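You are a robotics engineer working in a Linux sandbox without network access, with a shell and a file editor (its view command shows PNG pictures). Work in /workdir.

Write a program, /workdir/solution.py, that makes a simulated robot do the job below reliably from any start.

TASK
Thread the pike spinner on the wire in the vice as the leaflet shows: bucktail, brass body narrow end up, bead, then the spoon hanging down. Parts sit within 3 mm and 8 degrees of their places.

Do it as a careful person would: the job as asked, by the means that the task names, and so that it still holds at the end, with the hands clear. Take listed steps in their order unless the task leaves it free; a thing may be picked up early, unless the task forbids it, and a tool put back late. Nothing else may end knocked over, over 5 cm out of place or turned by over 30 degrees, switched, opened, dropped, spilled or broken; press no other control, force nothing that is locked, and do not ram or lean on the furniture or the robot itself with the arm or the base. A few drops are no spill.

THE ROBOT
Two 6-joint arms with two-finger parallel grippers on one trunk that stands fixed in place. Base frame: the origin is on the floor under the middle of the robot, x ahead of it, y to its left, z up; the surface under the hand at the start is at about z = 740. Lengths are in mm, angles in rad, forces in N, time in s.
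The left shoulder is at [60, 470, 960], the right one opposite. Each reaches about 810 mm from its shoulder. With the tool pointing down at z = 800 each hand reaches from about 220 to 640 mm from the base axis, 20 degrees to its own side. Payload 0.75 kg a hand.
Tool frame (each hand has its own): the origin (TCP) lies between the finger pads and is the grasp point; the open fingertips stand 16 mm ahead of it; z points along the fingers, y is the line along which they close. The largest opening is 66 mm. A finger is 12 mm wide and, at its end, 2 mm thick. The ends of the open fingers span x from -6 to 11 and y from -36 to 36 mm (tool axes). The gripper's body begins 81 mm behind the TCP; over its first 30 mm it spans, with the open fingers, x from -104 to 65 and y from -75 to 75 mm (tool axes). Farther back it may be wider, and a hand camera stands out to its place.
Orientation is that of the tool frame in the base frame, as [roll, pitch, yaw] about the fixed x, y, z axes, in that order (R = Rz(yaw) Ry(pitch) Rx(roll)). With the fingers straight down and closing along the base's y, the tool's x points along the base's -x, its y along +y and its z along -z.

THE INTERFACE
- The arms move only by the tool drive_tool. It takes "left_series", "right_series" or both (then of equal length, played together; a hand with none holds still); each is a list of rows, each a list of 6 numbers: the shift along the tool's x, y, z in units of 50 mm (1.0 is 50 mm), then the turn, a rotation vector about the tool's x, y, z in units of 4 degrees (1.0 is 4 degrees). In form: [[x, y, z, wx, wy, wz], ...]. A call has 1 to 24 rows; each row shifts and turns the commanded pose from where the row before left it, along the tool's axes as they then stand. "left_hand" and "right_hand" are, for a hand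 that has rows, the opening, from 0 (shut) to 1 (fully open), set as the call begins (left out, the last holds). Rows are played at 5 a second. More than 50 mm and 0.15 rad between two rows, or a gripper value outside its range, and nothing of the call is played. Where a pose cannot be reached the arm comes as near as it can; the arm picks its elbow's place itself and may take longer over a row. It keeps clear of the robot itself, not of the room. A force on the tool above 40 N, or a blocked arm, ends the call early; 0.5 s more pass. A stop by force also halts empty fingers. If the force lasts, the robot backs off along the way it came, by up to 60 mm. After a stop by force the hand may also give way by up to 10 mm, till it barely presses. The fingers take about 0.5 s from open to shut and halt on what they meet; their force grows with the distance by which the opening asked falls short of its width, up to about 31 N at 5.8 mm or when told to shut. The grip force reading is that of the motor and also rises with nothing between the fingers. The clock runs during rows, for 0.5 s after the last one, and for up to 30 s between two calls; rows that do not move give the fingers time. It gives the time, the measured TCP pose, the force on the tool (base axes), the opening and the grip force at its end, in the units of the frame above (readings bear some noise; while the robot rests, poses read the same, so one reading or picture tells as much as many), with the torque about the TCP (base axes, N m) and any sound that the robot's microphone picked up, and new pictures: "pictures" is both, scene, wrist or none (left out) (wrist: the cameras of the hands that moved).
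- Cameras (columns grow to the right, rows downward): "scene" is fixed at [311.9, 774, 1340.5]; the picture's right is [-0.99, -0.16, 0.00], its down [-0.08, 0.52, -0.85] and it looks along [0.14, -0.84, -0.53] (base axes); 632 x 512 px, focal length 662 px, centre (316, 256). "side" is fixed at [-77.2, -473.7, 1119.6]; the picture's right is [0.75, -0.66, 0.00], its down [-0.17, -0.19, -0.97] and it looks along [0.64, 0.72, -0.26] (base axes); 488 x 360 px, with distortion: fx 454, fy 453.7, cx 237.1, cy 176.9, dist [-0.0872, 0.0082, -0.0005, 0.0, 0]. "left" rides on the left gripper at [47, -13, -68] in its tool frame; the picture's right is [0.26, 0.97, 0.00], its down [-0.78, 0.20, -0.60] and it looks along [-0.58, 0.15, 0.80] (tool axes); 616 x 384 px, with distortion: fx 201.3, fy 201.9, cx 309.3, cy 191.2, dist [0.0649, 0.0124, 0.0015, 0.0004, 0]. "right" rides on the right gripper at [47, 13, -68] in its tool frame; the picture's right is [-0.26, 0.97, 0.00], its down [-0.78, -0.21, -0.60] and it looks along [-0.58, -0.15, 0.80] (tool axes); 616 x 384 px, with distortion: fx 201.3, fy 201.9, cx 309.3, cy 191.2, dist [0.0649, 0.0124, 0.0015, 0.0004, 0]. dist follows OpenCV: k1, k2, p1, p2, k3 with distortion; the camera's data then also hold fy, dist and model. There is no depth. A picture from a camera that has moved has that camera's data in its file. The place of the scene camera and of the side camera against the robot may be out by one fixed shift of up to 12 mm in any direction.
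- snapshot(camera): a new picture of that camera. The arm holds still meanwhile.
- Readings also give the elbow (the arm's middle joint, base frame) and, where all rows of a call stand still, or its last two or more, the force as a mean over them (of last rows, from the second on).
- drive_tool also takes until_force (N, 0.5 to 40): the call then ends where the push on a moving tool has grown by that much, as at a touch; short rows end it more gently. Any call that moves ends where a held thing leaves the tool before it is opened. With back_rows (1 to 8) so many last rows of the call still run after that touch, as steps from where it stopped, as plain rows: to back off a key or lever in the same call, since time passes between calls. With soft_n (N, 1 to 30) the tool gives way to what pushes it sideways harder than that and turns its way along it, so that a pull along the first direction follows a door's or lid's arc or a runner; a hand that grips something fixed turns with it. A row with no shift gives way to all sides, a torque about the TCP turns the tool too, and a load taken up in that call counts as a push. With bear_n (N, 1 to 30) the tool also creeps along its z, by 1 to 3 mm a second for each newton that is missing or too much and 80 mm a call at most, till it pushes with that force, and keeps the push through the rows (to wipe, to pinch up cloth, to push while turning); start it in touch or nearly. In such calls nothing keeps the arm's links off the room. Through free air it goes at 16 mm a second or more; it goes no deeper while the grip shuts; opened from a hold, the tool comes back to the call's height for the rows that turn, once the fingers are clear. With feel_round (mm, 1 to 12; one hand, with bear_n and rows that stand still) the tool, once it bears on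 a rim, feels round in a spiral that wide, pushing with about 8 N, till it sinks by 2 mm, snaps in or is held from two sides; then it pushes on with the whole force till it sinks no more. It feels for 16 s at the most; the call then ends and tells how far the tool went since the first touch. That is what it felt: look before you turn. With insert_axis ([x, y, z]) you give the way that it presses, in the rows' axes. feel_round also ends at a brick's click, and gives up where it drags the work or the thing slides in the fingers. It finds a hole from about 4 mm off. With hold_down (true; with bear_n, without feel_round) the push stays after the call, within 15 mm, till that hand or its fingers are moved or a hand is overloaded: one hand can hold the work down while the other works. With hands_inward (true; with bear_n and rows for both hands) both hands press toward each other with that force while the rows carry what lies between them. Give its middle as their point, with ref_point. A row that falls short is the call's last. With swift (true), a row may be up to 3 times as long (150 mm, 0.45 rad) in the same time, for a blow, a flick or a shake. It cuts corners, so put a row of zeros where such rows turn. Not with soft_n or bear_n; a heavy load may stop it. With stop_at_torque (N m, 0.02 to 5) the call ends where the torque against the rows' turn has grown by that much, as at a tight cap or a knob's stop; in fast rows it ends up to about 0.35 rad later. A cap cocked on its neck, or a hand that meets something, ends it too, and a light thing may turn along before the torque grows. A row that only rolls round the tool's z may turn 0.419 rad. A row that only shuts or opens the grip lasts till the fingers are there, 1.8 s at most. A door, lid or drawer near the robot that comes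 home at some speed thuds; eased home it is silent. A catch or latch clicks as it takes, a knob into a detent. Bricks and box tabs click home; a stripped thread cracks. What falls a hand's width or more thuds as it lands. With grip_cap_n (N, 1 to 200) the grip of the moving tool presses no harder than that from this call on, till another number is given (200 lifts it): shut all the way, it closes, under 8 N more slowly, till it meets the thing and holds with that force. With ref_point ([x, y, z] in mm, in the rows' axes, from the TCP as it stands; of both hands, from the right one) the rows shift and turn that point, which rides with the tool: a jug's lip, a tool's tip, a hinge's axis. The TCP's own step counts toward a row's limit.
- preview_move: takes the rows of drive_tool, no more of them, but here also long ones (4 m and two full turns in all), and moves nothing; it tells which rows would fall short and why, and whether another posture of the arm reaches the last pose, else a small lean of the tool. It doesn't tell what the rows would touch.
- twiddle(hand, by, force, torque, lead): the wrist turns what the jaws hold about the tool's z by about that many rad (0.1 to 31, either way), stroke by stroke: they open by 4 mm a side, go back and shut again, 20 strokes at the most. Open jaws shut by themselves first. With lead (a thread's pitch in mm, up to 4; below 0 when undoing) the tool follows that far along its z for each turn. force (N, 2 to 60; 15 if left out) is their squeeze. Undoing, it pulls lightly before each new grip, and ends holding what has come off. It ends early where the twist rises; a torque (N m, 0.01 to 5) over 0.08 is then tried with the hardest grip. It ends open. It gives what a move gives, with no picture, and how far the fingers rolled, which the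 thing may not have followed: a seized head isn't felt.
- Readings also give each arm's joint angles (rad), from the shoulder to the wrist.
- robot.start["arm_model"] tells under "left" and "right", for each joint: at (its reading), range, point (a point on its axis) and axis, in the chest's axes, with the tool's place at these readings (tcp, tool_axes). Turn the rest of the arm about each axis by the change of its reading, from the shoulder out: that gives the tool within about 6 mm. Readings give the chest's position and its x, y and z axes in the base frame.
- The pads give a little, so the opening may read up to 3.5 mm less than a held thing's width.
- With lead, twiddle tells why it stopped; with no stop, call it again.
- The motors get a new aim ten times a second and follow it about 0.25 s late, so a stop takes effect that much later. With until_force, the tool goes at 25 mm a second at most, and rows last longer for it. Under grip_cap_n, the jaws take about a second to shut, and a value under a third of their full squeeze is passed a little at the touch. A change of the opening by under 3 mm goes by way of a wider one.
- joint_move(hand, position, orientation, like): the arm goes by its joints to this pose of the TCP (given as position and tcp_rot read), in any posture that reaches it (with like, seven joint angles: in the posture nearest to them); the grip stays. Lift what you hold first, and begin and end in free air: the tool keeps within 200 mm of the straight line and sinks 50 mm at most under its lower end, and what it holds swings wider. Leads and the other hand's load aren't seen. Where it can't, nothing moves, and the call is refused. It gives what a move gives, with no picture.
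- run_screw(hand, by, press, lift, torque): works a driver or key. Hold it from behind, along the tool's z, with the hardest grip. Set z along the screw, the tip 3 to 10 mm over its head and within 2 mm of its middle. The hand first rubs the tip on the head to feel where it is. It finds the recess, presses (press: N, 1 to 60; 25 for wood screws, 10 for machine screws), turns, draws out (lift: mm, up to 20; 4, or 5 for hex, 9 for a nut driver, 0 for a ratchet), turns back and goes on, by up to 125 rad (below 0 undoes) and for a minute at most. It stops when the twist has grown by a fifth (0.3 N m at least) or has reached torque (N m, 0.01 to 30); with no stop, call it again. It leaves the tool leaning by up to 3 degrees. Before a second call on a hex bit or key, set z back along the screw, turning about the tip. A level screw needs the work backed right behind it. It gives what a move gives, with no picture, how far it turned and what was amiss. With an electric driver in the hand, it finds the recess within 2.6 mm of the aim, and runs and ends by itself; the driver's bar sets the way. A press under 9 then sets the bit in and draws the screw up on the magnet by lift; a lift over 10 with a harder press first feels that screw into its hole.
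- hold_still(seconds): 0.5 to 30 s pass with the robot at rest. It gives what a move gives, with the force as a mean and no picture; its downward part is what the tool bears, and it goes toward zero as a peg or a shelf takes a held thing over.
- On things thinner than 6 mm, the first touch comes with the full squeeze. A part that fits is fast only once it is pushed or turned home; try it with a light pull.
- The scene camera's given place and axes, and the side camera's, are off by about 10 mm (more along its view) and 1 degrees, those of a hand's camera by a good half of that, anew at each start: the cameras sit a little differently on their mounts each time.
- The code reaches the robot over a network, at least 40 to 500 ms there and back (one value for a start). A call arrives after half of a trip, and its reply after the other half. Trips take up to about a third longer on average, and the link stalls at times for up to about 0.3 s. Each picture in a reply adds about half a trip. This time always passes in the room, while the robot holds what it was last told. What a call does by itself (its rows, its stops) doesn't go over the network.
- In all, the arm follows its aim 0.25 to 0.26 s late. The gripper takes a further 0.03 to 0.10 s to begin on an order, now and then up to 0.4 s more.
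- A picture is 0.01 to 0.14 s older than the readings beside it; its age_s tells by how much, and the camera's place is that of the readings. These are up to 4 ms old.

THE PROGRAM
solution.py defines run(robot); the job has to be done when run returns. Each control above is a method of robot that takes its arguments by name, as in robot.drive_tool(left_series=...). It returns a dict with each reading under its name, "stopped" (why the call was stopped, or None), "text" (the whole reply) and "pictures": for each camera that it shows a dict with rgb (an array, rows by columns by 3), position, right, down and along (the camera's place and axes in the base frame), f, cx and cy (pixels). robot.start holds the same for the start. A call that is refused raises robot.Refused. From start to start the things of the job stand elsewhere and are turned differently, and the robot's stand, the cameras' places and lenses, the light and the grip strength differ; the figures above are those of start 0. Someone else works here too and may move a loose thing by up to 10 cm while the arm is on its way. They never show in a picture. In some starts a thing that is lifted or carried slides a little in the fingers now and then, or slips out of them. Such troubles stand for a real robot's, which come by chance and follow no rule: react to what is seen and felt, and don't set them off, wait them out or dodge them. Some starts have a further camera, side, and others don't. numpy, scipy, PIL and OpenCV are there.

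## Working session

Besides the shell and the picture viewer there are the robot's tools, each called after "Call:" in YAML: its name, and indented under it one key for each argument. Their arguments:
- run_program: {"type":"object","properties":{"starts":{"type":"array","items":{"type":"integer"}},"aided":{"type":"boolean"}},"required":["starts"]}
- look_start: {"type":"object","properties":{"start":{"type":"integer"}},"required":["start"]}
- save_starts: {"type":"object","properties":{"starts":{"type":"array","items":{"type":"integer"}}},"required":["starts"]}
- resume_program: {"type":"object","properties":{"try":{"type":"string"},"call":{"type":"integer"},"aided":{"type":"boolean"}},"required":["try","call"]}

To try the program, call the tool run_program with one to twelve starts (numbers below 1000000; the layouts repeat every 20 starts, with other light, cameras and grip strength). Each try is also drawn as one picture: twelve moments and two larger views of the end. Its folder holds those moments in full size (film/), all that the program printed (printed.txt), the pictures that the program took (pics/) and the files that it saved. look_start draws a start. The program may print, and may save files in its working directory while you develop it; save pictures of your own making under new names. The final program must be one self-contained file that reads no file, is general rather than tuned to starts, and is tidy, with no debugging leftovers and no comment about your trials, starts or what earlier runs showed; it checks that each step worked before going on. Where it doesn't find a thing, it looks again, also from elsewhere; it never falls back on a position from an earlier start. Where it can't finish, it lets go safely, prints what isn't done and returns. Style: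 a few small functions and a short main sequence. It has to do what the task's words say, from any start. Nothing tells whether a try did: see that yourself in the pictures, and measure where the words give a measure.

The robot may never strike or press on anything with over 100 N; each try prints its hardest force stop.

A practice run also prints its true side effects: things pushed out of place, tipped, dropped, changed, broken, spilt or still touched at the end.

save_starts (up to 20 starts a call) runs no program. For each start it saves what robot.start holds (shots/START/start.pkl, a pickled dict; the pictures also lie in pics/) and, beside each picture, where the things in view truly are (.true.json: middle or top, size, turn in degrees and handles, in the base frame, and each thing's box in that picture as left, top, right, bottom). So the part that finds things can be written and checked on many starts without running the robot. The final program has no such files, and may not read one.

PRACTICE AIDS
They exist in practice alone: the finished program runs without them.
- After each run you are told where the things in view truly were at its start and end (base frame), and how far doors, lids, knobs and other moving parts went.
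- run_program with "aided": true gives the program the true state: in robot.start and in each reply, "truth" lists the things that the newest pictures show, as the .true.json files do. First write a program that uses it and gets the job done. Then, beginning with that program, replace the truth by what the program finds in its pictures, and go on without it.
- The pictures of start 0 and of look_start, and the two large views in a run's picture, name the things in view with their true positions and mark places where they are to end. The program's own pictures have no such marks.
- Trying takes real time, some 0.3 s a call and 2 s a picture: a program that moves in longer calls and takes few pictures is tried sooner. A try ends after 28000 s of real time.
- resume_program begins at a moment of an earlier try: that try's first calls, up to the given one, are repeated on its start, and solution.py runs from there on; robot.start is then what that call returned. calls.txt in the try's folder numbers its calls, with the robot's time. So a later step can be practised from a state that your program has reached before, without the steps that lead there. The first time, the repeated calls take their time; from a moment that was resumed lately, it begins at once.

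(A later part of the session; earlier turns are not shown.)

```bash
cd /workdir && ls && wc -l src/*.py dev/*.py && cat build.sh && cat src/a_base.py src/b_view.py src/c_arm.py
```

```text
build.sh
dev
pics
runs
shots
solution.py
src
start0
v
    96 src/a_base.py
   111 src/b_view.py
   135 src/c_arm.py
   138 src/d_room.py
   151 src/e_cal.py
   145 src/f_part.py
    71 src/g_find.py
   131 src/h_plan.py
    69 src/i_pick.py
    48 dev/bf.py
    16 dev/cal4.py
    10 dev/cam.py
    14 dev/crops.py
    27 dev/em.py
    67 dev/ex.py
    58 dev/ff.py
    75 dev/hook.py
    30 dev/kin.py
    16 dev/ld.py
    11 dev/m.py
    12 dev/plot.py
    59 dev/shapefit.py
  1047 dev/sol.py
     7 dev/t1.py
    18 dev/t2.py
    18 dev/t3.py
    27 dev/t4.py
    28 dev/t5.py
    12 dev/t6.py
    22 dev/t7.py
    14 dev/t8.py
     6 dev/truth.py
    19 dev/x1.py
    32 dev/x2.py
    17 dev/z.py
  2757 total
#!/bin/bash
# usage: build.sh [exp.py]  -> dev/sol.py (library); solution.py = wrapper running the experiment, or the plain program
cd /workdir; cat src/[a-z]_*.py > dev/sol.py
if [ -z "$1" ]; then cp dev/sol.py solution.py; else
printf 'import sys\nsys.path.insert(0,"/workdir/dev")\n' > solution.py; cat "$1" >> solution.py; fi
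"""Thread the pike spinner on the wire in the vice: bucktail, brass body, bead, spoon.

Places are in mm in the board's frame: the origin lies under the vice, x points away from the robot
and z is the base frame's. Poses are 4 x 4 matrices; a part's z runs along its bore, towards its top.
"""
from copy import copy
from functools import cached_property
from itertools import product

import cv2
import numpy as np
from scipy.ndimage import gaussian_filter1d
from scipy.optimize import least_squares
from scipy.spatial import ConvexHull
from scipy.spatial.transform import Rotation

TABLE, BOARD, WIRE_TOP = 740.0, 750.0, 942.0
BOARD_HALF = np.array([110.0, 210.0])
LEAFLET_HALF, LEAFLET_LENGTH, LEAFLET_LEAN = 210.0, 303.0, np.radians(30)
POST, PINS = (-45, -150), [(20, 155), (-45, 95), (20, -100)]
UP = np.array([0.0, 0.0, 1.0])
OPEN = 66.0


class Trouble(Exception):
    """A step did not work."""


# ---------------------------------------------------------------- geometry

def rot_y(angle):
    c, s = np.cos(angle), np.sin(angle)
    return np.array([[c, 0, s], [0, 1, 0], [-s, 0, c]])


def rot_z(angle):
    c, s = np.cos(angle), np.sin(angle)
    return np.array([[c, -s, 0], [s, c, 0], [0, 0, 1]])


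def rot_about(degrees):
    """Rotation matrix of a rotation vector given in degrees."""
    return cv2.Rodrigues(np.radians(np.asarray(degrees, float)))[0]


def frame(place=(0, 0, 0), axes=np.eye(3)):
    pose = np.eye(4)
    pose[:3, :3], pose[:3, 3] = axes, place
    return pose


def inverse(pose):
    return frame(-pose[:3, 3] @ pose[:3, :3], pose[:3, :3].T)


def moved(pose, points):
    return np.asarray(points, float) @ pose[:3, :3].T + pose[:3, 3]


def nudged(pose, shift, turn=(0, 0, 0)):
    """The pose shifted and turned (degrees) about its own origin, along its parent's axes."""
    return frame(pose[:3, 3] + shift, rot_about(turn) @ pose[:3, :3])


def pointing(heading, tilt, roll=0):
    """Tool axes for fingers that lean by tilt from straight down towards heading (all degrees)."""
    return rot_z(np.radians(heading)) @ rot_y(np.radians(180 - tilt)) @ rot_z(np.radians(roll))


def unit(vectors):
    return vectors / (np.linalg.norm(vectors, axis=-1, keepdims=True) + 1e-9)


def bearing(vector):
    return np.degrees(np.arctan2(vector[1], vector[0]))


def wrapped(degrees):
    return (degrees + 180) % 360 - 180


def along_sides(corners, step):
    """Points spread along a chain of corners, and the chain's direction at each."""
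    points, ways = [], []
    for a, b in zip(np.array(corners[:-1], float), np.array(corners[1:], float)):
        count = max(2, int(np.linalg.norm(b - a) / step))
        points.append(a + (b - a) * np.linspace(0.06, 0.94, count)[:, None])
        ways.append(np.tile(unit(b - a), (count, 1)))
    return np.vstack(points), np.vstack(ways)


def ground(points):
    """Height of the board or the table under the points."""
    return np.where((np.abs(np.asarray(points)[..., :2]) < BOARD_HALF + 1).all(-1), BOARD, TABLE)


# ---------------------------------------------------------------- pictures

class View:
    """A picture with its lens and its camera's pose."""

    def __init__(self, picture, arm=None):
        self.rgb = cv2.GaussianBlur(picture["rgb"].astype(np.float32), (0, 0), 0.6)
        self.focal = np.array([picture["f"], picture.get("fy", picture["f"])])
        self.centre = np.array([picture["cx"], picture["cy"]])
        self.dist = np.array(picture.get("dist", np.zeros(5)), float)
        self.pose = frame(picture["position"], np.transpose([picture[k] for k in ("right", "down", "along")]))
        self.fingers = []
        if arm:
            self.joints, self.mount = arm.joints, arm.mount
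            self.pose = arm.tool() @ arm.mount
            self.fingers = [(inverse(arm.mount), arm.width)]

    def project(self, points):
        """Pixels of points given in the camera's own frame."""
        x, y = np.moveaxis(points[..., :2] / np.maximum(points[..., 2:], 0.1), -1, 0)
        r2 = x * x + y * y
        k1, k2, p1, p2 = self.dist[:4]
        gain = 1 + k1 * r2 + k2 * r2 * r2 + 2 * p1 * y + 2 * p2 * x
        return np.stack([x * gain + p2 * r2, y * gain + p1 * r2], -1) * self.focal + self.centre

    def pixels(self, points):
        return self.project(moved(inverse(self.pose), points))

    @cached_property
    def light(self):
        return self.rgb.max(2)

    @cached_property
    def warmth(self):
        """High on wood, low on the grey board and on paper, undefined on and next to black things."""
        red, blue = self.rgb[..., 0], self.rgb[..., 2]
        return np.where(cv2.erode(self.light, np.ones((3, 3))) > 35, 100 * (red - blue) / (red + blue + 10), np.nan)

    @cached_property
    def tone(self):
        """Colours on a scale that makes edges in light and in shade alike."""
        return 30 * np.log(self.rgb + 25)


def sample(image, pixels):
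    """The image's values at the pixels; undefined outside it."""
    grid = np.clip(pixels, -9, 9999).reshape(-1, pixels.shape[-2], 2).astype(np.float32)
    values = cv2.remap(image, grid, None, cv2.INTER_LINEAR, borderValue=(np.nan,) * 4)
    return values.reshape(pixels.shape[:-1] + image.shape[2:])


def steps_across(image, pixels, normals, reach):
    """Offsets along the normals and how steeply the image rises (or its colour changes) at each."""
    offsets = np.arange(-reach - 3, reach + 3.1, 0.5)
    profile = sample(image, pixels[:, None] + offsets[:, None] * normals[:, None])
    slope = 2 * gaussian_filter1d(profile, 1.4, axis=1, order=1, truncate=3)
    slope = np.linalg.norm(slope, axis=2) if slope.ndim == 3 else slope
    return offsets[5:-5], np.nan_to_num(slope[:, 5:-5])


def nearest_edges(image, pixels, normals, reach):
    """The clearest edge within reach along each normal, nearer ones preferred, and its strength."""
    offsets, slope = steps_across(image, pixels, normals, reach)
    inner = slope[:, 1:-1]
    peaks = inner * ((inner >= slope[:, :-2]) & (inner > slope[:, 2:]))
    best = (peaks * (1 - 0.6 * (offsets[1:-1] / (reach + 1)) ** 2)).argmax(1)
    rows = np.arange(len(pixels))
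    before, top, after = (slope[rows, best + k] for k in range(3))
    offset = offsets[best + 1] + 0.25 * np.clip((before - after) / (before - 2 * top + after - 1e-6), -2, 2)
    return pixels + offset[:, None] * normals, peaks[rows, best]


def drawn_lines(points, ways):
    """An outline of fixed lines; the image rises towards the right of their direction in the picture."""
    def outline(view, pose):
        way = unit(view.project(moved(pose, points + ways)) - view.project(moved(pose, points)))
        return points, np.c_[-way[:, 1], way[:, 0]]
    return outline


def fit_edges(views, image, outline, placed, spread, reaches, least):
    """Fit a shape to the edges in the views.

    placed(x, view) is the shape's pose in the camera's frame for the unknowns x, which are expected within
    spread of zero. outline(view, pose) gives points on the shape's outline and their normals in the picture.
    Returns x and, for each view, the share of the outline that lies on an edge.
    """
    x = np.zeros(len(spread))
    for reach in reaches:
        sights = []
        for view in views:
            pose = placed(x, view)
            points, normals = outline(view, pose)
            if len(points):
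                found, strength = nearest_edges(getattr(view, image), view.project(moved(pose, points)), normals, reach)
                clear = strength > least
                sights.append((view, points[clear], found[clear], normals[clear], len(points)))

        def misses(guess):
            return [((view.project(moved(placed(guess, view), points)) - found) * normals).sum(1)
                    for view, points, found, normals, _ in sights]

        def costs(guess):
            scale = max(0.5, reach / 5)
            off = np.concatenate(misses(guess) + [[]]) / scale
            return np.r_[np.sign(off) * np.sqrt(np.log1p(off * off)), guess / spread]

        x = least_squares(costs, x, x_scale=spread, max_nfev=10, ftol=1e-3).x
    return x, np.array([(np.abs(off) < 1).sum() / sight[-1] for off, sight in zip(misses(x), sights)] or [0])


# ---------------------------------------------------------------- the arms

UPPER_ARM, FOREARM, HAND, ELBOW_BEND = 305.9, 300.0, 199.8, 0.1974
LOWEST = np.array([-2.9, -1.7, 0.2, -1.7, -1.75, -2.98])
HIGHEST = np.array([2.9, 1.17, 2.95, 1.7, 2.1, 2.98])
FRICTION = np.array([4, 11, 5, 2.5, 2.5, 2.5]) * 1e-3
NEGLIGIBLE = np.array([0.3, 0.3, 0.4, 4, 1, 4]) * 1e-3
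STILL = [0.0] * 6


class Arm:
    """One arm: its kinematics, the errors of its readings and a drive that makes up for its soft joints."""

    def __init__(self, robot, side):
        self.robot, self.side = robot, side
        self.sign = 1 if side == "right" else -1
        self.shoulder = np.array(robot.start["chest position"]) + [60, -470 * self.sign, 0]
        axes = [[-0.256 * self.sign, 0.9666, 0], [-0.777, -0.2055 * self.sign, -0.5955], [-0.576, -0.1525 * self.sign, 0.803]]
        self.mount = frame([47.5, 12.8 * self.sign, -68.2], Rotation.from_matrix(np.transpose(axes)).as_matrix())
        self.base, self.offsets, self.flange = frame(), np.zeros(6), frame()
        self.lead = np.array([-FRICTION, FRICTION])
        self.read(robot.start)
        self.aim = self.joints - self.sag(self.joints)

    def chain(self, q):
        """Elbow, wrist and tool pose in the base frame for the joint angles q."""
        waist = rot_z(self.sign * q[0])
        forearm = waist @ rot_y(q[1] + q[2])
        hand = forearm @ rot_z(self.sign * q[3]) @ rot_y(q[4]) @ rot_z(self.sign * q[5])
        elbow = self.shoulder + UPPER_ARM * waist @ rot_y(q[1] + ELBOW_BEND)[:, 2]
        wrist = elbow + FOREARM * forearm[:, 2]
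        return elbow, wrist, frame(wrist + HAND * hand[:, 2], hand)

    def unchain(self, pose):
        """Both sets of joint angles for a tool pose in the base frame; none where it is too far."""
        wrist = pose[:3, 3] - HAND * pose[:3, 2] - self.shoulder
        span = np.linalg.norm(wrist)
        if not 100 < span < UPPER_ARM + FOREARM - 0.5:
            return []
        lean, heading = np.arccos(wrist[2] / span), np.arctan2(wrist[1], wrist[0])
        upper = lean - np.arccos((span ** 2 + UPPER_ARM ** 2 - FOREARM ** 2) / (2 * span * UPPER_ARM)) - ELBOW_BEND
        fore = lean + np.arccos((span ** 2 - UPPER_ARM ** 2 + FOREARM ** 2) / (2 * span * FOREARM))
        m = (rot_z(heading) @ rot_y(fore)).T @ pose[:3, :3]
        return [np.array([self.sign * heading, upper, fore - upper, self.sign * np.arctan2(k * m[1, 2], k * m[0, 2]),
                          k * np.arccos(np.clip(m[2, 2], -1, 1)), self.sign * np.arctan2(k * m[2, 1], -k * m[2, 0])])
                for k in (1, -1)]

    def tool(self, q=None):
        """Where the tool truly is when the joints read q (or as they read now)."""
        return self.base @ self.chain((self.joints if q is None else q) + self.offsets)[2] @ self.flange

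    def solve(self, pose, near=None, bend=0.25):
        """Joint readings that put the tool truly at the pose with the wrist bent, or None."""
        options = [q - self.offsets for q in self.unchain(inverse(self.base) @ pose @ inverse(self.flange))]
        if options:
            q = min(options, key=lambda q: abs(q[3]) if near is None else np.abs(q - near).sum())
            slack = 0 if near is None else np.array([0, 0.03, 0.1, 0.3, 0.04, 0.04])
            if (q > LOWEST - slack).all() and (q < HIGHEST + slack).all() and abs(q[4]) > bend:
                return q
        return None

    def sag(self, q):
        """By how much the arm's weight turns each joint away from its command."""
        elbow, wrist, tool = self.chain(q)
        out = rot_z(self.sign * q[0])[:, 0]
        upper, fore, hand = (elbow - self.shoulder) @ out, (wrist - elbow) @ out, HAND * tool[:3, 2] @ out
        return np.array([0, 0.045 * upper + 0.03 * fore + 0.012 * hand, 0.028 * fore + 0.012 * hand, 0, 0, 0]) * 1e-3

    def read(self, reply):
        self.width = reply[self.side + "_grip_width"]
        self.joints = np.delete(reply[self.side + "_joint angles"], 2)
        axes = Rotation.from_euler("xyz", reply[self.side + "_tcp_rot"]).as_matrix()
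        finer = min(self.unchain(frame(reply[self.side + "_position"], axes)) or [self.joints],
                    key=lambda q: np.abs(q - self.joints).sum())
        if np.abs(finer - self.joints).max() < 0.02:
            self.joints = finer
        if reply.get("stopped"):
            self.aim = self.joints
        return reply

    def play(self, rows, **options):
        return self.read(self.robot.drive_tool(**{self.side + "_series": rows}, **options))

    def swing(self, goal):
        """A free move by the joints."""
        aim = goal - self.sag(goal)
        pose = self.chain(aim)[2]
        turn = Rotation.from_matrix(pose[:3, :3]).as_euler("xyz")
        reply = self.robot.joint_move(hand=self.side, position=pose[:3, 3].tolist(), orientation=turn.tolist(),
                                      like=np.insert(aim, 2, 0).tolist())
        self.aim = aim
        if self.read(reply).get("stopped"):
            raise Trouble(f"the {self.side} arm met something")

    def rows_to(self, aim, pace):
        """Rows that carry the command to the joint angles aim, by at most pace mm each."""
        span = np.linalg.norm(self.chain(aim)[2][:3, 3] - self.chain(self.aim)[2][:3, 3])
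        count = int(max(span / pace, np.abs(aim - self.aim).sum() / 0.1)) + 1
        poses = [self.chain(q)[2] for q in np.linspace(self.aim, aim, count + 1)]
        steps = [inverse(a) @ b for a, b in zip(poses, poses[1:])]
        self.aim = aim
        return [np.r_[step[:3, 3] / 50, Rotation.from_matrix(step[:3, :3]).as_rotvec(degrees=True) / 4].tolist()
                for step in steps]

    def drive(self, goal, pace=10, learn=0.7):
        """Move the joints to goal, leading each by what its weight and friction took the last time."""
        way = np.sign(goal - self.joints) * (np.abs(goal - self.joints) > NEGLIGIBLE)
        lead = self.lead.mean(0) + way * np.diff(self.lead, axis=0)[0] / 2
        rows = self.rows_to(self.joints - self.sag(self.joints) + lead, 30)
        rows += self.rows_to(goal - self.sag(goal) + lead, pace) + [STILL]
        for first in range(0, len(rows), 24):
            if self.play(rows[first:first + 24]).get("stopped"):
                raise Trouble(f"the {self.side} hand met something")
        for row, sense in enumerate((-1, 1)):
            self.lead[row] += learn * np.clip(goal - self.joints, -0.008, 0.008) * (way == sense)

    def go(self, pose, within=1.0, tries=4, **options):
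        """Bring the tool to a pose nearby; returns by how much it falls short."""
        goal = self.solve(pose, self.joints, bend=0.08)
        if goal is None:
            raise Trouble(f"the {self.side} hand cannot get there")
        for _ in range(tries):
            self.drive(goal, **options)
            short = pose[:3, 3] - self.tool()[:3, 3]
            if np.linalg.norm(short) < within:
                break
        return short

    def grip(self, width, **options):
        self.play([STILL] * 5, **{self.side + "_hand": min(width / OPEN, 1)}, **options)

    def look(self):
        return View(self.play([STILL], pictures="wrist")["pictures"][self.side], self)
```

```bash
cd /workdir && cat src/d_room.py src/e_cal.py
```

```text
# ---------------------------------------------------------------- keeping clear

CORNERS = np.array(list(product((-1, 1), repeat=3)))


def finger_extent(back):
    """Least x, greatest x and thickness of a finger, so far back from its tip."""
    return -1.9 - 0.356 * back, 8.3 + 0.185 * back, 1.5 + 0.474 * back


def hand_boxes(sign, width, stroke):
    """Middles and half sizes of boxes that enclose a hand whose fingers close by stroke, in its tool frame."""
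    boxes = [[(32, 12.8 * sign - 18, -115), (63, 12.8 * sign + 18, -58)], [(-35, -75, -150), (35, 75, -81)],
             [(-104, -35, -160), (-35, 35, -81)], [(-45, -45, -230), (45, 45, -150)]]
    slices = (0, 1, 4, 8, 13, 19, 28, 40, 56, 76, 97)
    for (front, back), side in product(zip(slices, slices[1:]), (-1, 1)):
        low, high, thick = finger_extent(min(back, 70))
        boxes.append([(low, side * (width - stroke) / 2, 16 - back), (high, side * (width / 2 + thick), 16 - front)])
    boxes = np.array(boxes)
    return boxes.mean(1), np.abs(boxes[:, 1] - boxes[:, 0]) / 2


def column(x, y, low, high, radius, step=8):
    return [(x, y, z, radius) for z in np.linspace(low, high, int((high - low) / step) + 2)]


class Room:
    """What is known of the things on the table, and how far an arm stays from them."""

    def __init__(self, arms):
        self.arms = arms
        self.wire = frame([0, 0, WIRE_TOP])
        self.leaflet = frame([125, 0, TABLE])
        self.loose = {}
        self.scene = None
        self.fixed = np.array(column(*POST, BOARD, 814, 8) + [(x, y, BOARD + z, 2.5) for x, y in PINS for z in (3, 7)])
        disc = [(r * np.cos(a), r * np.sin(a), BOARD + 4, 10) for r in (22, 38) for a in np.linspace(0, 2 * np.pi, r * 2 // 3)]
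        self.vice = np.array(disc + column(0, 0, 770, 780, 20))
        self.stack = np.array(column(0, 0, 795, 850, 15) + column(0, 0, 860, 900, 11) + column(0, 0, 905, WIRE_TOP, 4))

    def behind_leaflet(self, points):
        """How deep the points lie in the leaflet's wedge; negative outside."""
        x, y, z = np.moveaxis(moved(inverse(self.leaflet), points), -1, 0)
        return np.minimum(np.minimum(x * np.cos(LEAFLET_LEAN) - z * np.sin(LEAFLET_LEAN), LEAFLET_HALF - np.abs(y)),
                          LEAFLET_LENGTH * np.cos(LEAFLET_LEAN) - z)

    def obstacles(self, arm, but, alone):
        """Balls (x, y, z, radius) that enclose everything in the arm's way."""
        shift = np.r_[self.wire[:2, 3], 0, 0]
        balls = [self.fixed, self.vice + shift] + [self.stack + shift] * ("stack" not in but)
        balls += [part.balls() for name, part in self.loose.items() if name not in but]
        for other in self.arms:
            if other is not arm and not alone:
                hand = [(0, 0, 0), (0, 0, -45), (0, 35, -105), (0, -35, -105), (-65, 0, -115), (40, 0, -85), (0, 0, -180)]
                balls += [np.c_[moved(other.tool(), hand), [38, 55, 50, 50, 50, 35, 55]], self.links(other, other.joints)]
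        return np.vstack(balls)

    @staticmethod
    def links(arm, q):
        elbow, wrist, _ = arm.chain(q + arm.offsets)
        return np.c_[moved(arm.base, np.linspace(elbow, wrist, 6)), np.full(6, 45)]

    def gauge(self, arm, width, but=(), load=None, alone=False, stroke=0):
        """A function that tells the arm's least distance from all things for given joint angles."""
        middles, halves = hand_boxes(arm.sign, width, stroke)
        if load is not None:
            middles, halves = np.r_[middles, load[:, :3]], np.r_[halves, np.tile(load[:, 3:], 3)]
        corners = (middles[:, None] + CORNERS * halves[:, None]).reshape(-1, 3)
        balls = self.obstacles(arm, but, alone)

        def clearance(q):
            tool, links = arm.tool(q), self.links(arm, q)
            points = moved(tool, corners)
            outside = np.maximum(np.abs(moved(inverse(tool), balls[:, :3])[:, None] - middles) - halves, 0)
            apart = np.linalg.norm(links[:, None, :3] - balls[:, :3], axis=2) - balls[:, 3] - links[:, 3:]
            return min((points[:, 2] - ground(points)).min(), -self.behind_leaflet(points).max() - 4,
                       (np.sqrt((outside ** 2).sum(2).min(1)) - balls[:, 3]).min(), apart.min(),
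                       -self.behind_leaflet(links[:, :3]).max() - 45, links[:, 2].min() - BOARD - 45,
                       moved(inverse(arm.base), points)[:, 0].min() - 170)
        return clearance


def route(start, goal, clearance, margin):
    """Joint angles to pass on a free way from start to goal."""
    ends = [(q, min(margin, clearance(q) - 2)) for q in (start, goal)]

    def free(a, b):
        way = np.linspace(a, b, int(np.abs((b - a) * [2, 2, 1.5, 0.7, 0.7, 0.4]).sum() / 0.05) + 2)
        return all(clearance(q) > min([margin] + [near + 40 * np.abs(q - end).max() for end, near in ends])
                   for q in way[np.argsort(np.abs(np.linspace(-1, 1, len(way))))])

    if free(start, goal):
        return [goal]
    random = np.random.default_rng(0)
    for scatter in np.linspace(0.05, 0.6, 300):
        lift = np.array([0, -1, 0, 0, 0, 0]) * scatter * random.uniform(0.3, 1.5)
        shares = (random.uniform(0, 1, 1), (0, 1))[random.integers(2)]
        vias = [np.clip(start + share * (goal - start) + lift + random.normal(0, scatter / 2, 6), LOWEST, HIGHEST)
                for share in shares]
        if all(free(a, b) for a, b in zip([start] + vias, vias + [goal])):
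            return vias + [goal]
    raise Trouble("there is no free way")


def travel(room, arm, goal, margin=25, load=None):
    """Take the arm to the joint angles goal, round everything."""
    start = arm.joints
    for stop in route(start, goal, room.gauge(arm, arm.width, load=load), margin):
        for q in np.linspace(start, stop, int(np.abs((stop - start) * [1, 1, 1, 0.6, 0.6, 0.4]).max() / 0.6) + 2)[1:]:
            arm.swing(q)
        start = stop


def park(room, arm):
    """Take the arm up and to its own side."""
    goal = np.array([0.15, -0.25, 1.75, 0, 1.3, 0])
    if np.abs(arm.joints - goal).max() > 0.1:
        travel(room, arm, goal)


def heading_of(arm, point):
    """The direction in which the arm faces the point, in degrees."""
    return bearing(point - moved(arm.base, arm.shoulder))


def viewpoint(room, arm, target, distance, heading, tilt, margin):
    """Joint angles from which the hand's camera sees the target from about this side, or None."""
    clearance = room.gauge(arm, OPEN)
    changes = product((0, 15, -15, 30, -30, 50, -50), (0, -10, 10, -20, 20, 35), (0, 30, -30, 60, -60), (0, 20, 45))
    for turn, lean, roll, back in sorted(changes, key=lambda c: np.abs(c) @ [1, 1.2, 0.4, 1]):
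        sight = pointing(heading + turn, tilt + lean, roll)
        axes = sight @ rot_y(np.radians(15))
        q = arm.solve(frame(target - (distance + back) * sight[:, 2] - axes @ arm.mount[:3, 3], axes), bend=0.15)
        if q is not None and clearance(q) > margin:
            return q
    return None


# ---------------------------------------------------------------- calibration on the board

BOARD_OUTLINE = drawn_lines(*along_sides([(x * BOARD_HALF[0], y * BOARD_HALF[1], BOARD) for x, y in
                                          ((-1, -1), (1, -1), (1, 1), (-1, 1), (-1, -1))], 6))


def plan_grid(xs, ys, z):
    return np.stack(np.broadcast_arrays(xs[:, None], ys, z), -1).astype(float)


def find_board(views):
    """The board's rough pose in the frame in which the views' cameras are given."""
    xs, ys = np.arange(200, 900, 4), np.arange(-550, 600, 4)
    total = 0
    for view in views:
        warmth = sample(view.warmth, view.pixels(plan_grid(xs, ys, BOARD)))
        known = np.isfinite(warmth).astype(np.float32)
        around = cv2.blur(np.nan_to_num(warmth), (15, 15)) / (cv2.blur(known, (15, 15)) + 1e-6)
        total = total + np.nan_to_num(np.clip(around - warmth, -6, 6))
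    options = []
    for yaw in np.radians(np.arange(-30, 31, 2)):
        local = plan_grid(np.arange(-220, 221, 4), np.arange(-260, 261, 4), 0) @ rot_z(yaw)
        inside = (BOARD_HALF - np.abs(local[..., :2])).min(-1)
        match = cv2.matchTemplate(total, (np.sign(inside) * (np.abs(inside) < 20)).astype(np.float32), cv2.TM_CCORR)
        i, j = np.unravel_index(match.argmax(), match.shape)
        options.append((match.max(), xs[i] + 220, ys[j] + 260, yaw))
    _, x, y, yaw = max(options)
    return frame([x, y, 0], rot_z(yaw))


def contrast(view, image, inner, outer, most):
    """How much the image rises from the inner to the outer points, for each set of them."""
    rise = sample(image, view.pixels(outer)) - sample(image, view.pixels(inner))
    return np.nan_to_num(np.clip(rise, -most, most)).mean(-1)


def finger_edges():
    """Points on the open fingers' edges as the hand's own camera sees them, and the edges' directions."""
    points, ways = [], []
    for side in (-1, 1):
        y = side * OPEN / 2
        for edge in ([(13, y + side * 12.5, -9), (8.5, y + side * 1.1, 15)], [(6.5, y, 16), (0, y, 16)],
                     [(-2.3, y + side * 0.1, 15), (-15.1, y + side * 3.55, -21)]):
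            edge_points, edge_ways = along_sides(edge, 1.8)
            points.append(edge_points)
            ways.append(edge_ways * side)
    return np.vstack(points), np.vstack(ways)


def fit_mount(arm, views):
    """Find from the open fingers in its pictures where the camera sits on the hand."""
    view = copy(views[0])
    view.light = np.median([each.light for each in views], axis=0)
    outline = drawn_lines(*finger_edges())
    points, normals = outline(view, inverse(arm.mount))
    shifts = np.array(list(product(np.arange(-16, 17, 1.6), repeat=3)))
    pixels = view.project(moved(inverse(arm.mount), points - shifts[:, None]))
    dim = np.minimum(view.light, 70)
    rough = nudged(arm.mount, shifts[np.nansum(sample(dim, pixels + 3 * normals) - sample(dim, pixels - 3 * normals), 1).argmax()])
    x, share = fit_edges([view], "light", outline, lambda x, _: inverse(nudged(rough, x[:3], x[3:])),
                         np.array([3, 3, 3, 0.3, 0.3, 0.3]), (5, 3, 2), 5)
    if share[0] < 0.5:
        raise Trouble(f"the {arm.side} camera does not show its fingers")
    arm.mount = nudged(rough, x[:3], x[3:])


def fit_arm(arm, views):
    """Find from the board's edges in its pictures by how much the arm's readings are out."""
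    def placed(x, view):
        arm.base, arm.offsets, arm.flange = nudged(rough, x[:3]), x[3:9], nudged(frame(), x[9:12], x[12:])
        return inverse(arm.tool(view.joints) @ arm.mount)

    for view in views:
        view.pose = arm.chain(view.joints)[2] @ arm.mount
    rough = inverse(find_board(views))
    spread = np.repeat([20, 0.04, 1.0, 0.3], [3, 6, 3, 3])
    x, shares = fit_edges(views, "warmth", BOARD_OUTLINE, placed, spread, (25, 15, 8, 4, 2), 2)
    for view in views:
        view.pose = inverse(placed(x, view))
    if np.median(shares) < 0.15:
        raise Trouble(f"the {arm.side} camera does not show the board")


def overview(room, arm):
    """Pictures of the board and the table round it, from varied postures."""
    views = []
    for x, y, distance, turn, tilt in ((-60, 190, 290, 25, 15), (40, 150, 330, -25, 25), (40, 40, 330, 20, 45),
                                       (-90, 60, 300, -30, 5), (-60, 120, 300, -10, 55)):
        target = np.array([x, -arm.sign * y, BOARD])
        q = viewpoint(room, arm, target, distance, heading_of(arm, target) + arm.sign * turn, tilt, 60)
        if q is not None:
            travel(room, arm, q, 55)
            views.append(arm.look())
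    park(room, arm)
    return views


def fixed_view(robot, pose=None):
    """A picture of the scene camera; unless its pose is given, that is found from the board."""
    view = View(robot.snapshot(camera="scene")["pictures"]["scene"])
    if pose is None:
        rough = inverse(find_board([view])) @ view.pose
        x, _ = fit_edges([view], "warmth", BOARD_OUTLINE, lambda x, _: inverse(nudged(rough, x[:3], x[3:])),
                         np.array([20, 20, 20, 1.5, 1.5, 1.5]), (12, 6, 3, 2), 2)
        pose = nudged(rough, x[:3], x[3:])
    view.pose = pose
    return view


def leaflet_edges(inset):
    """Points along the leaflet's foot and lower sides, so far inside them."""
    up, half = np.array([np.sin(LEAFLET_LEAN), 0, np.cos(LEAFLET_LEAN)]), np.array([0, LEAFLET_HALF - inset, 0])
    foot = inset * up if inset > 0 else np.array([inset, 0, 0])
    return np.vstack([np.linspace(foot - 0.9 * half, foot + 0.9 * half, 24)]
                     + [np.linspace(15 * up + side * half, 100 * up + side * half, 8) for side in (-1, 1)])


def find_leaflet(views):
    """The pose of the middle of the leaflet's front foot."""
    best = np.array([160.0, 0, 0])
    for inset, step, counts in ((8, (6, 10, 2), (10, 6, 8)), (4, (1.5, 3, 0.5), (5, 4, 5))):
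        options = best + step * np.array(list(product(*(range(-n, n + 1) for n in counts))))
        poses = np.array([frame([x, y, TABLE], rot_z(np.radians(yaw))) for x, y, yaw in options])
        inner, outer = (leaflet_edges(d) @ poses[:, :3, :3].transpose(0, 2, 1) + poses[:, None, :3, 3] for d in (inset, -inset))
        pick = sum(contrast(view, view.warmth, inner, outer, 40) for view in views).argmax()
        best = options[pick]
    return poses[pick]


def set_up(robot):
    """Calibrate both arms and the scene camera against the board; returns the room and the pictures taken."""
    arms = [Arm(robot, "left"), Arm(robot, "right")]
    room = Room(arms)
    board = find_board([View(robot.start["pictures"]["scene"])])
    for arm in arms:
        arm.base = inverse(board)
        arm.grip(OPEN)
    for arm in arms:
        park(room, arm)
    views = []
    for arm in arms:
        own = overview(room, arm)
        fit_mount(arm, own)
        fit_arm(arm, own)
        views += own
    views.append(fixed_view(robot))
    room.scene = views[-1].pose
    room.leaflet = find_leaflet(views)
    return room, views
```

```bash
cd /workdir && cat src/f_part.py src/g_find.py
```

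```text
# ---------------------------------------------------------------- the parts' shapes

def turned(profile):
    """Points on a round piece, from pairs of height and radius."""
    angles = np.linspace(0, 2 * np.pi, 28, endpoint=False)
    return np.array([(r * np.cos(a), r * np.sin(a), z) for z, r in profile for a in angles])


def dished(stations):
    """Points on the blade, from its height, half width and the rim's and the back's distance from the bore."""
    return np.array([(back + (rim - back) * t * t, half * t, z) for z, half, rim, back in stations
                     for t in np.linspace(-1, 1, 7)])


PROFILES = {
    "bucktail": [[(-20, 9.4), (-14, 10.7), (-7.3, 11), (-0.5, 10.5), (6.4, 8.8), (12.2, 5.6)], [(12.2, 5.6), (20, 5.6)]],
    "body": [[(-14, 4.4), (-11.5, 6.4), (-8, 7.3), (-2, 7.4), (4, 6.9), (10, 5.4), (14, 3.7)]],
    "bead": [[(7.7 * np.sin(a), 7.7 * np.cos(a)) for a in np.radians(np.linspace(-64, 64, 9))]],
    "spoon": [[(-7, 4.6), (7, 4.6)]],
}
BLADE = [(1, 1.1, 8.6, 9.4), (-5.4, 5.5, 9.8, 12.3), (-13.9, 9.6, 11.3, 15.1), (-23.5, 12.6, 13.2, 18.2),
         (-32, 12.8, 14.9, 18.9), (-39.4, 10.3, 16.5, 18.8), (-44.8, 6.1, 17.7, 19.1), (-48, 0.6, 18.2, 18.4)]
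PIECES = {name: [turned(each) for each in profiles] + [dished(BLADE)] * (name == "spoon") for name, profiles in PROFILES.items()}
FACES = {name: [ConvexHull(piece).equations for piece in pieces] for name, pieces in PIECES.items()}
# How each part can rest: the tilt of its bore, its roll about the bore, the height of its origin.
RESTS = {
    "bucktail": [(0, 0, 20), (97, 0, 10.5), (180, 0, 20)],
    "body": [(0, 0, 14), (93, 0, 7.3), (180, 0, 14)],
    "bead": [(0, 0, 7.2)],
    "spoon": [(107, 13, 9.2), (107, -13, 9.2), (62, 166, 7.4), (62, -166, 7.4), (54, 140, 7.4), (54, -140, 7.4)],
}


def hidden(eye, points, faces, margin):
    """Which points a convex solid, grown by the margin, hides from the eye."""
    start, rate = faces[:, :3] @ eye + faces[:, 3] - margin, (points - eye) @ faces[:, :3].T
    crossing = -start / np.where(np.abs(rate) < 1e-9, 1e-9, rate)
    enter, leave = np.where(rate < 0, crossing, 0).max(1), np.where(rate >= 0, crossing, 1).min(1)
    return enter < np.minimum(leave, 1)


FINGER = np.array([(x, y, 16 - back) for back in (0, 60) for x in finger_extent(back)[:2]
                   for y in (0.096 * back, finger_extent(back)[2] - 0.9)])
FINGER_FACES = ConvexHull(FINGER).equations


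def behind_fingers(view, points, margin=0.8):
    """Which of the points, given in the camera's frame, some finger hides."""
    covered = np.zeros(len(points), bool)
    for (tool, width), side in product(view.fingers, (-1, 1)):
        local = moved(inverse(tool), np.r_[[[0, 0, 0]], points]) * [1, side, 1] - [0, width / 2, 0]
        covered |= hidden(local[0], local[1:], FINGER_FACES, margin)
    return covered


def rim(view, pose, piece, count):
    """Points evenly spread round a convex piece's silhouette, and the outward normals in the picture."""
    pixels = view.project(moved(pose, piece))
    loop = cv2.convexHull(pixels.astype(np.float32), returnPoints=False)[:, 0]
    loop = np.r_[loop, loop[:1]]
    sides = np.diff(pixels[loop], axis=0)
    length = np.r_[0, np.cumsum(np.linalg.norm(sides, axis=1))]
    at = np.interp((np.arange(count) + 0.5) / count * length[-1], length, np.arange(len(loop)))
    k = np.minimum(at.astype(int), len(sides) - 1)
    return piece[loop[k]] + (at - k)[:, None] * (piece[loop[k + 1]] - piece[loop[k]]), unit(sides[k, ::-1] * [1, -1])


def silhouette(name, count=40):
    """The outline of a part, as far as it is in view."""
    def outline(view, pose):
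        eye, kept = inverse(pose)[:3, 3], []
        for k, piece in enumerate(PIECES[name]):
            points, normals = rim(view, pose, piece, count)
            free = ~behind_fingers(view, moved(pose, points))
            for faces in FACES[name][:k] + FACES[name][k + 1:]:
                free &= ~hidden(eye, points, faces, 0.4)
            kept.append(np.c_[points, normals][free])
        return np.hsplit(np.vstack(kept), [3])
    return outline


class Part:
    """A part and where it is."""

    def __init__(self, name, pose):
        self.name, self.pose = name, pose

    def balls(self):
        """Balls (x, y, z, radius) that enclose it."""
        balls = [(0, 0, z, r + 1) for profile in PROFILES[self.name] for z, r in profile]
        if self.name == "spoon":
            balls += [((edge + back) / 2, y * half, z, 4.5) for z, half, edge, back in BLADE for y in (-0.7, 0, 0.7)]
        balls = np.array(balls)
        return np.c_[moved(self.pose, balls[:, :3]), balls[:, 3]]


def stands(pose):
    return abs(pose[2, 2]) > 0.995


def outline_scores(name, views, pose, shifts):
    """How well the part's outline matches the views, for each shift of the pose."""
    total = 0
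    for view in views:
        points, normals = silhouette(name, 24)(view, inverse(view.pose) @ pose)
        centre = pose[:3, 3]
        pixels = view.pixels(moved(pose, points)) + (view.pixels(centre + shifts) - view.pixels(centre))[:, None]
        if len(points):
            step = np.linalg.norm(sample(view.tone, pixels + 1.3 * normals) - sample(view.tone, pixels - 1.3 * normals), axis=2)
            total = total + np.nan_to_num(step / (step + 15)).sum(1) / (len(points) + 5)
    return total + np.zeros(len(shifts))


def refine(name, views, pose, spread, play, reaches=(4, 3, 2, 2)):
    """The pose near the given one that fits the part's outline to the views, and how well it does.

    Each camera may stand beside its reckoned place by about play.
    """
    def placed(x, view):
        k = 6 + 2 * views.index(view)
        return frame([x[k], x[k + 1], 0]) @ inverse(view.pose) @ nudged(pose, x[:3], x[3:6])

    x, shares = fit_edges(views, "rgb", silhouette(name), placed, np.r_[spread, [play] * 2 * len(views)], reaches, 3)
    return nudged(pose, x[:3], x[3:6]), shares.mean()


def match(name, views, place, reach=9):
    """The part's pose near the place, whichever way it rests, and how well that fits the views."""
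    steps = np.arange(-reach, reach + 0.1, 1.5)
    shifts = plan_grid(steps, steps, 0).reshape(-1, 3)
    options = []
    for (tilt, roll, height), floor in product(RESTS[name], set(ground(place + 2 * shifts))):
        for heading in np.radians(range(0, 360, 12) if tilt % 180 else [0]):
            pose = frame([*place[:2], floor + height], rot_z(heading) @ rot_y(np.radians(tilt)) @ rot_z(np.radians(roll)))
            scores = outline_scores(name, views, pose, shifts)
            options.append((scores.max(), nudged(pose, shifts[scores.argmax()])))
    tried = []
    for _, pose in sorted(options, key=lambda option: -option[0]):
        if len(tried) < 4 and all(pose[:3, 2] @ other[:3, 2] < 0.9 or pose[:3, 0] @ other[:3, 0] < 0.8 for other in tried):
            tried.append(pose)
    fits = [refine(name, views, pose, [3, 3, 0.7] + [0.1 if stands(pose) else 10] * 3, 1) for pose in tried]
    return max(fits, key=lambda fit: fit[1] + outline_scores(name, views, fit[0], np.zeros((1, 3)))[0] / len(views)
               - 0.15 * (fit[0][2, 2] < -0.9))


# ---------------------------------------------------------------- finding the parts

def ramp(values, low, high):
    return np.clip((values - low) / (high - low), 0, 1)


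def likeness(view, name):
    """For each pixel, how much it looks like the part (for the spoon, like its black sleeve), from 0 to 1."""
    board = sample(view.rgb, view.pixels(plan_grid(np.arange(-100, 101, 5), np.arange(-200, 201, 5), BOARD))).reshape(-1, 3)
    board = board[board.max(1) > 45]
    white = np.median(board, axis=0) if len(board) > 150 else np.full(3, np.median(view.light))
    red, green, blue = np.moveaxis(np.log((view.rgb + 8) / (white + 8)), -1, 0)
    reddish, yellowish = red - green, green - blue
    if name == "bucktail":
        return ramp(reddish, 0.24, 0.16) * ramp(yellowish, 0.45, 0.7)
    if name == "body":
        return ramp(reddish, 0.16, 0.24) * ramp(yellowish - reddish, 0.25, 0.5) * ramp(yellowish, 0.55, 0.8)
    if name == "bead":
        return ramp(reddish - yellowish, 0.5, 0.9)
    return ramp(red, -0.7, -1.3) * ramp(reddish, 0.4, 0.25) * ramp(yellowish, 0.5, 0.3)


def evidence(room, name, views, points):
    """How much the views agree that the part is at each of the points, and how many of them show the point."""
    total, count = 0, 0
    for view in views:
        like = likeness(view, name).astype(np.float32)
        if name == "spoon":
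            like -= cv2.morphologyEx(like, cv2.MORPH_OPEN, np.ones((27, 27)))
        for (tool, width), side in product(view.fingers[:1], (-1, 1)):
            finger = view.project(moved(tool, (FINGER + [0, width / 2, 0]) * [1, side, 1]))
            like[cv2.fillConvexPoly(np.zeros(like.shape, np.uint8), cv2.convexHull(finger.astype(np.int32)), 1) > 0] = np.nan
        seen = sample(like, view.pixels(points))
        if view.fingers:
            seen[np.linalg.norm(points - view.pose[:3, 3], axis=-1) > 2.2 * (view.pose[2, 3] - TABLE) + 20] = np.nan
        total, count = total + np.nan_to_num(seen), count + np.isfinite(seen)
    return total / np.maximum(count + 0.5, 1), count


def sightings(room, name, views):
    """Places where the part may be, with the likeliest first."""
    points = plan_grid(np.arange(-320, 300, 2), np.arange(-440, 440, 2), 0)
    points[..., 2] = cv2.dilate(ground(points), np.ones((5, 5))) + 7.5
    score = cv2.blur(evidence(room, name, views, points)[0].astype(np.float32), (3, 3))
    if name == "spoon":
        score -= 1.5 * cv2.blur(score, (13, 13)) - 0.25 * score
    score[room.behind_leaflet(points) > -3] = 0
    others = [(POST, 11), (room.wire[:2, 3], 50 if name == "spoon" else 14)]
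    for place, radius in others + [(ball[:2], 9) for part in room.loose.values() if (name, part.name) == ("spoon", "bucktail")
                                   for ball in part.balls()]:
        score[np.linalg.norm(points[..., :2] - place, axis=2) < radius] = 0
    places = []
    while len(places) < 3 and score.max() > 0.25:
        peak = points.reshape(-1, 3)[score.argmax()]
        near = np.linalg.norm(points - peak, axis=2) < 22
        places.append(np.average(points[near], axis=0, weights=np.maximum(score[near] - 0.6 * score.max(), 0)))
        score[near] = 0
    return places


def locate(room, name, views):
    """The part's likeliest pose in the views and how well it fits them; None where nothing looks like it."""
    fits = []
    for place in sightings(room, name, views):
        showing = [view for view in views if evidence(room, name, [view], place[None, None])[1].all()]
        fits.append(match(name, sorted(showing, key=lambda view: np.linalg.norm(view.pose[:3, 3] - place))[:4], place))
        if fits[-1][1] > 0.6:
            break
    return max(fits, key=lambda fit: fit[1], default=(None, 0))
```

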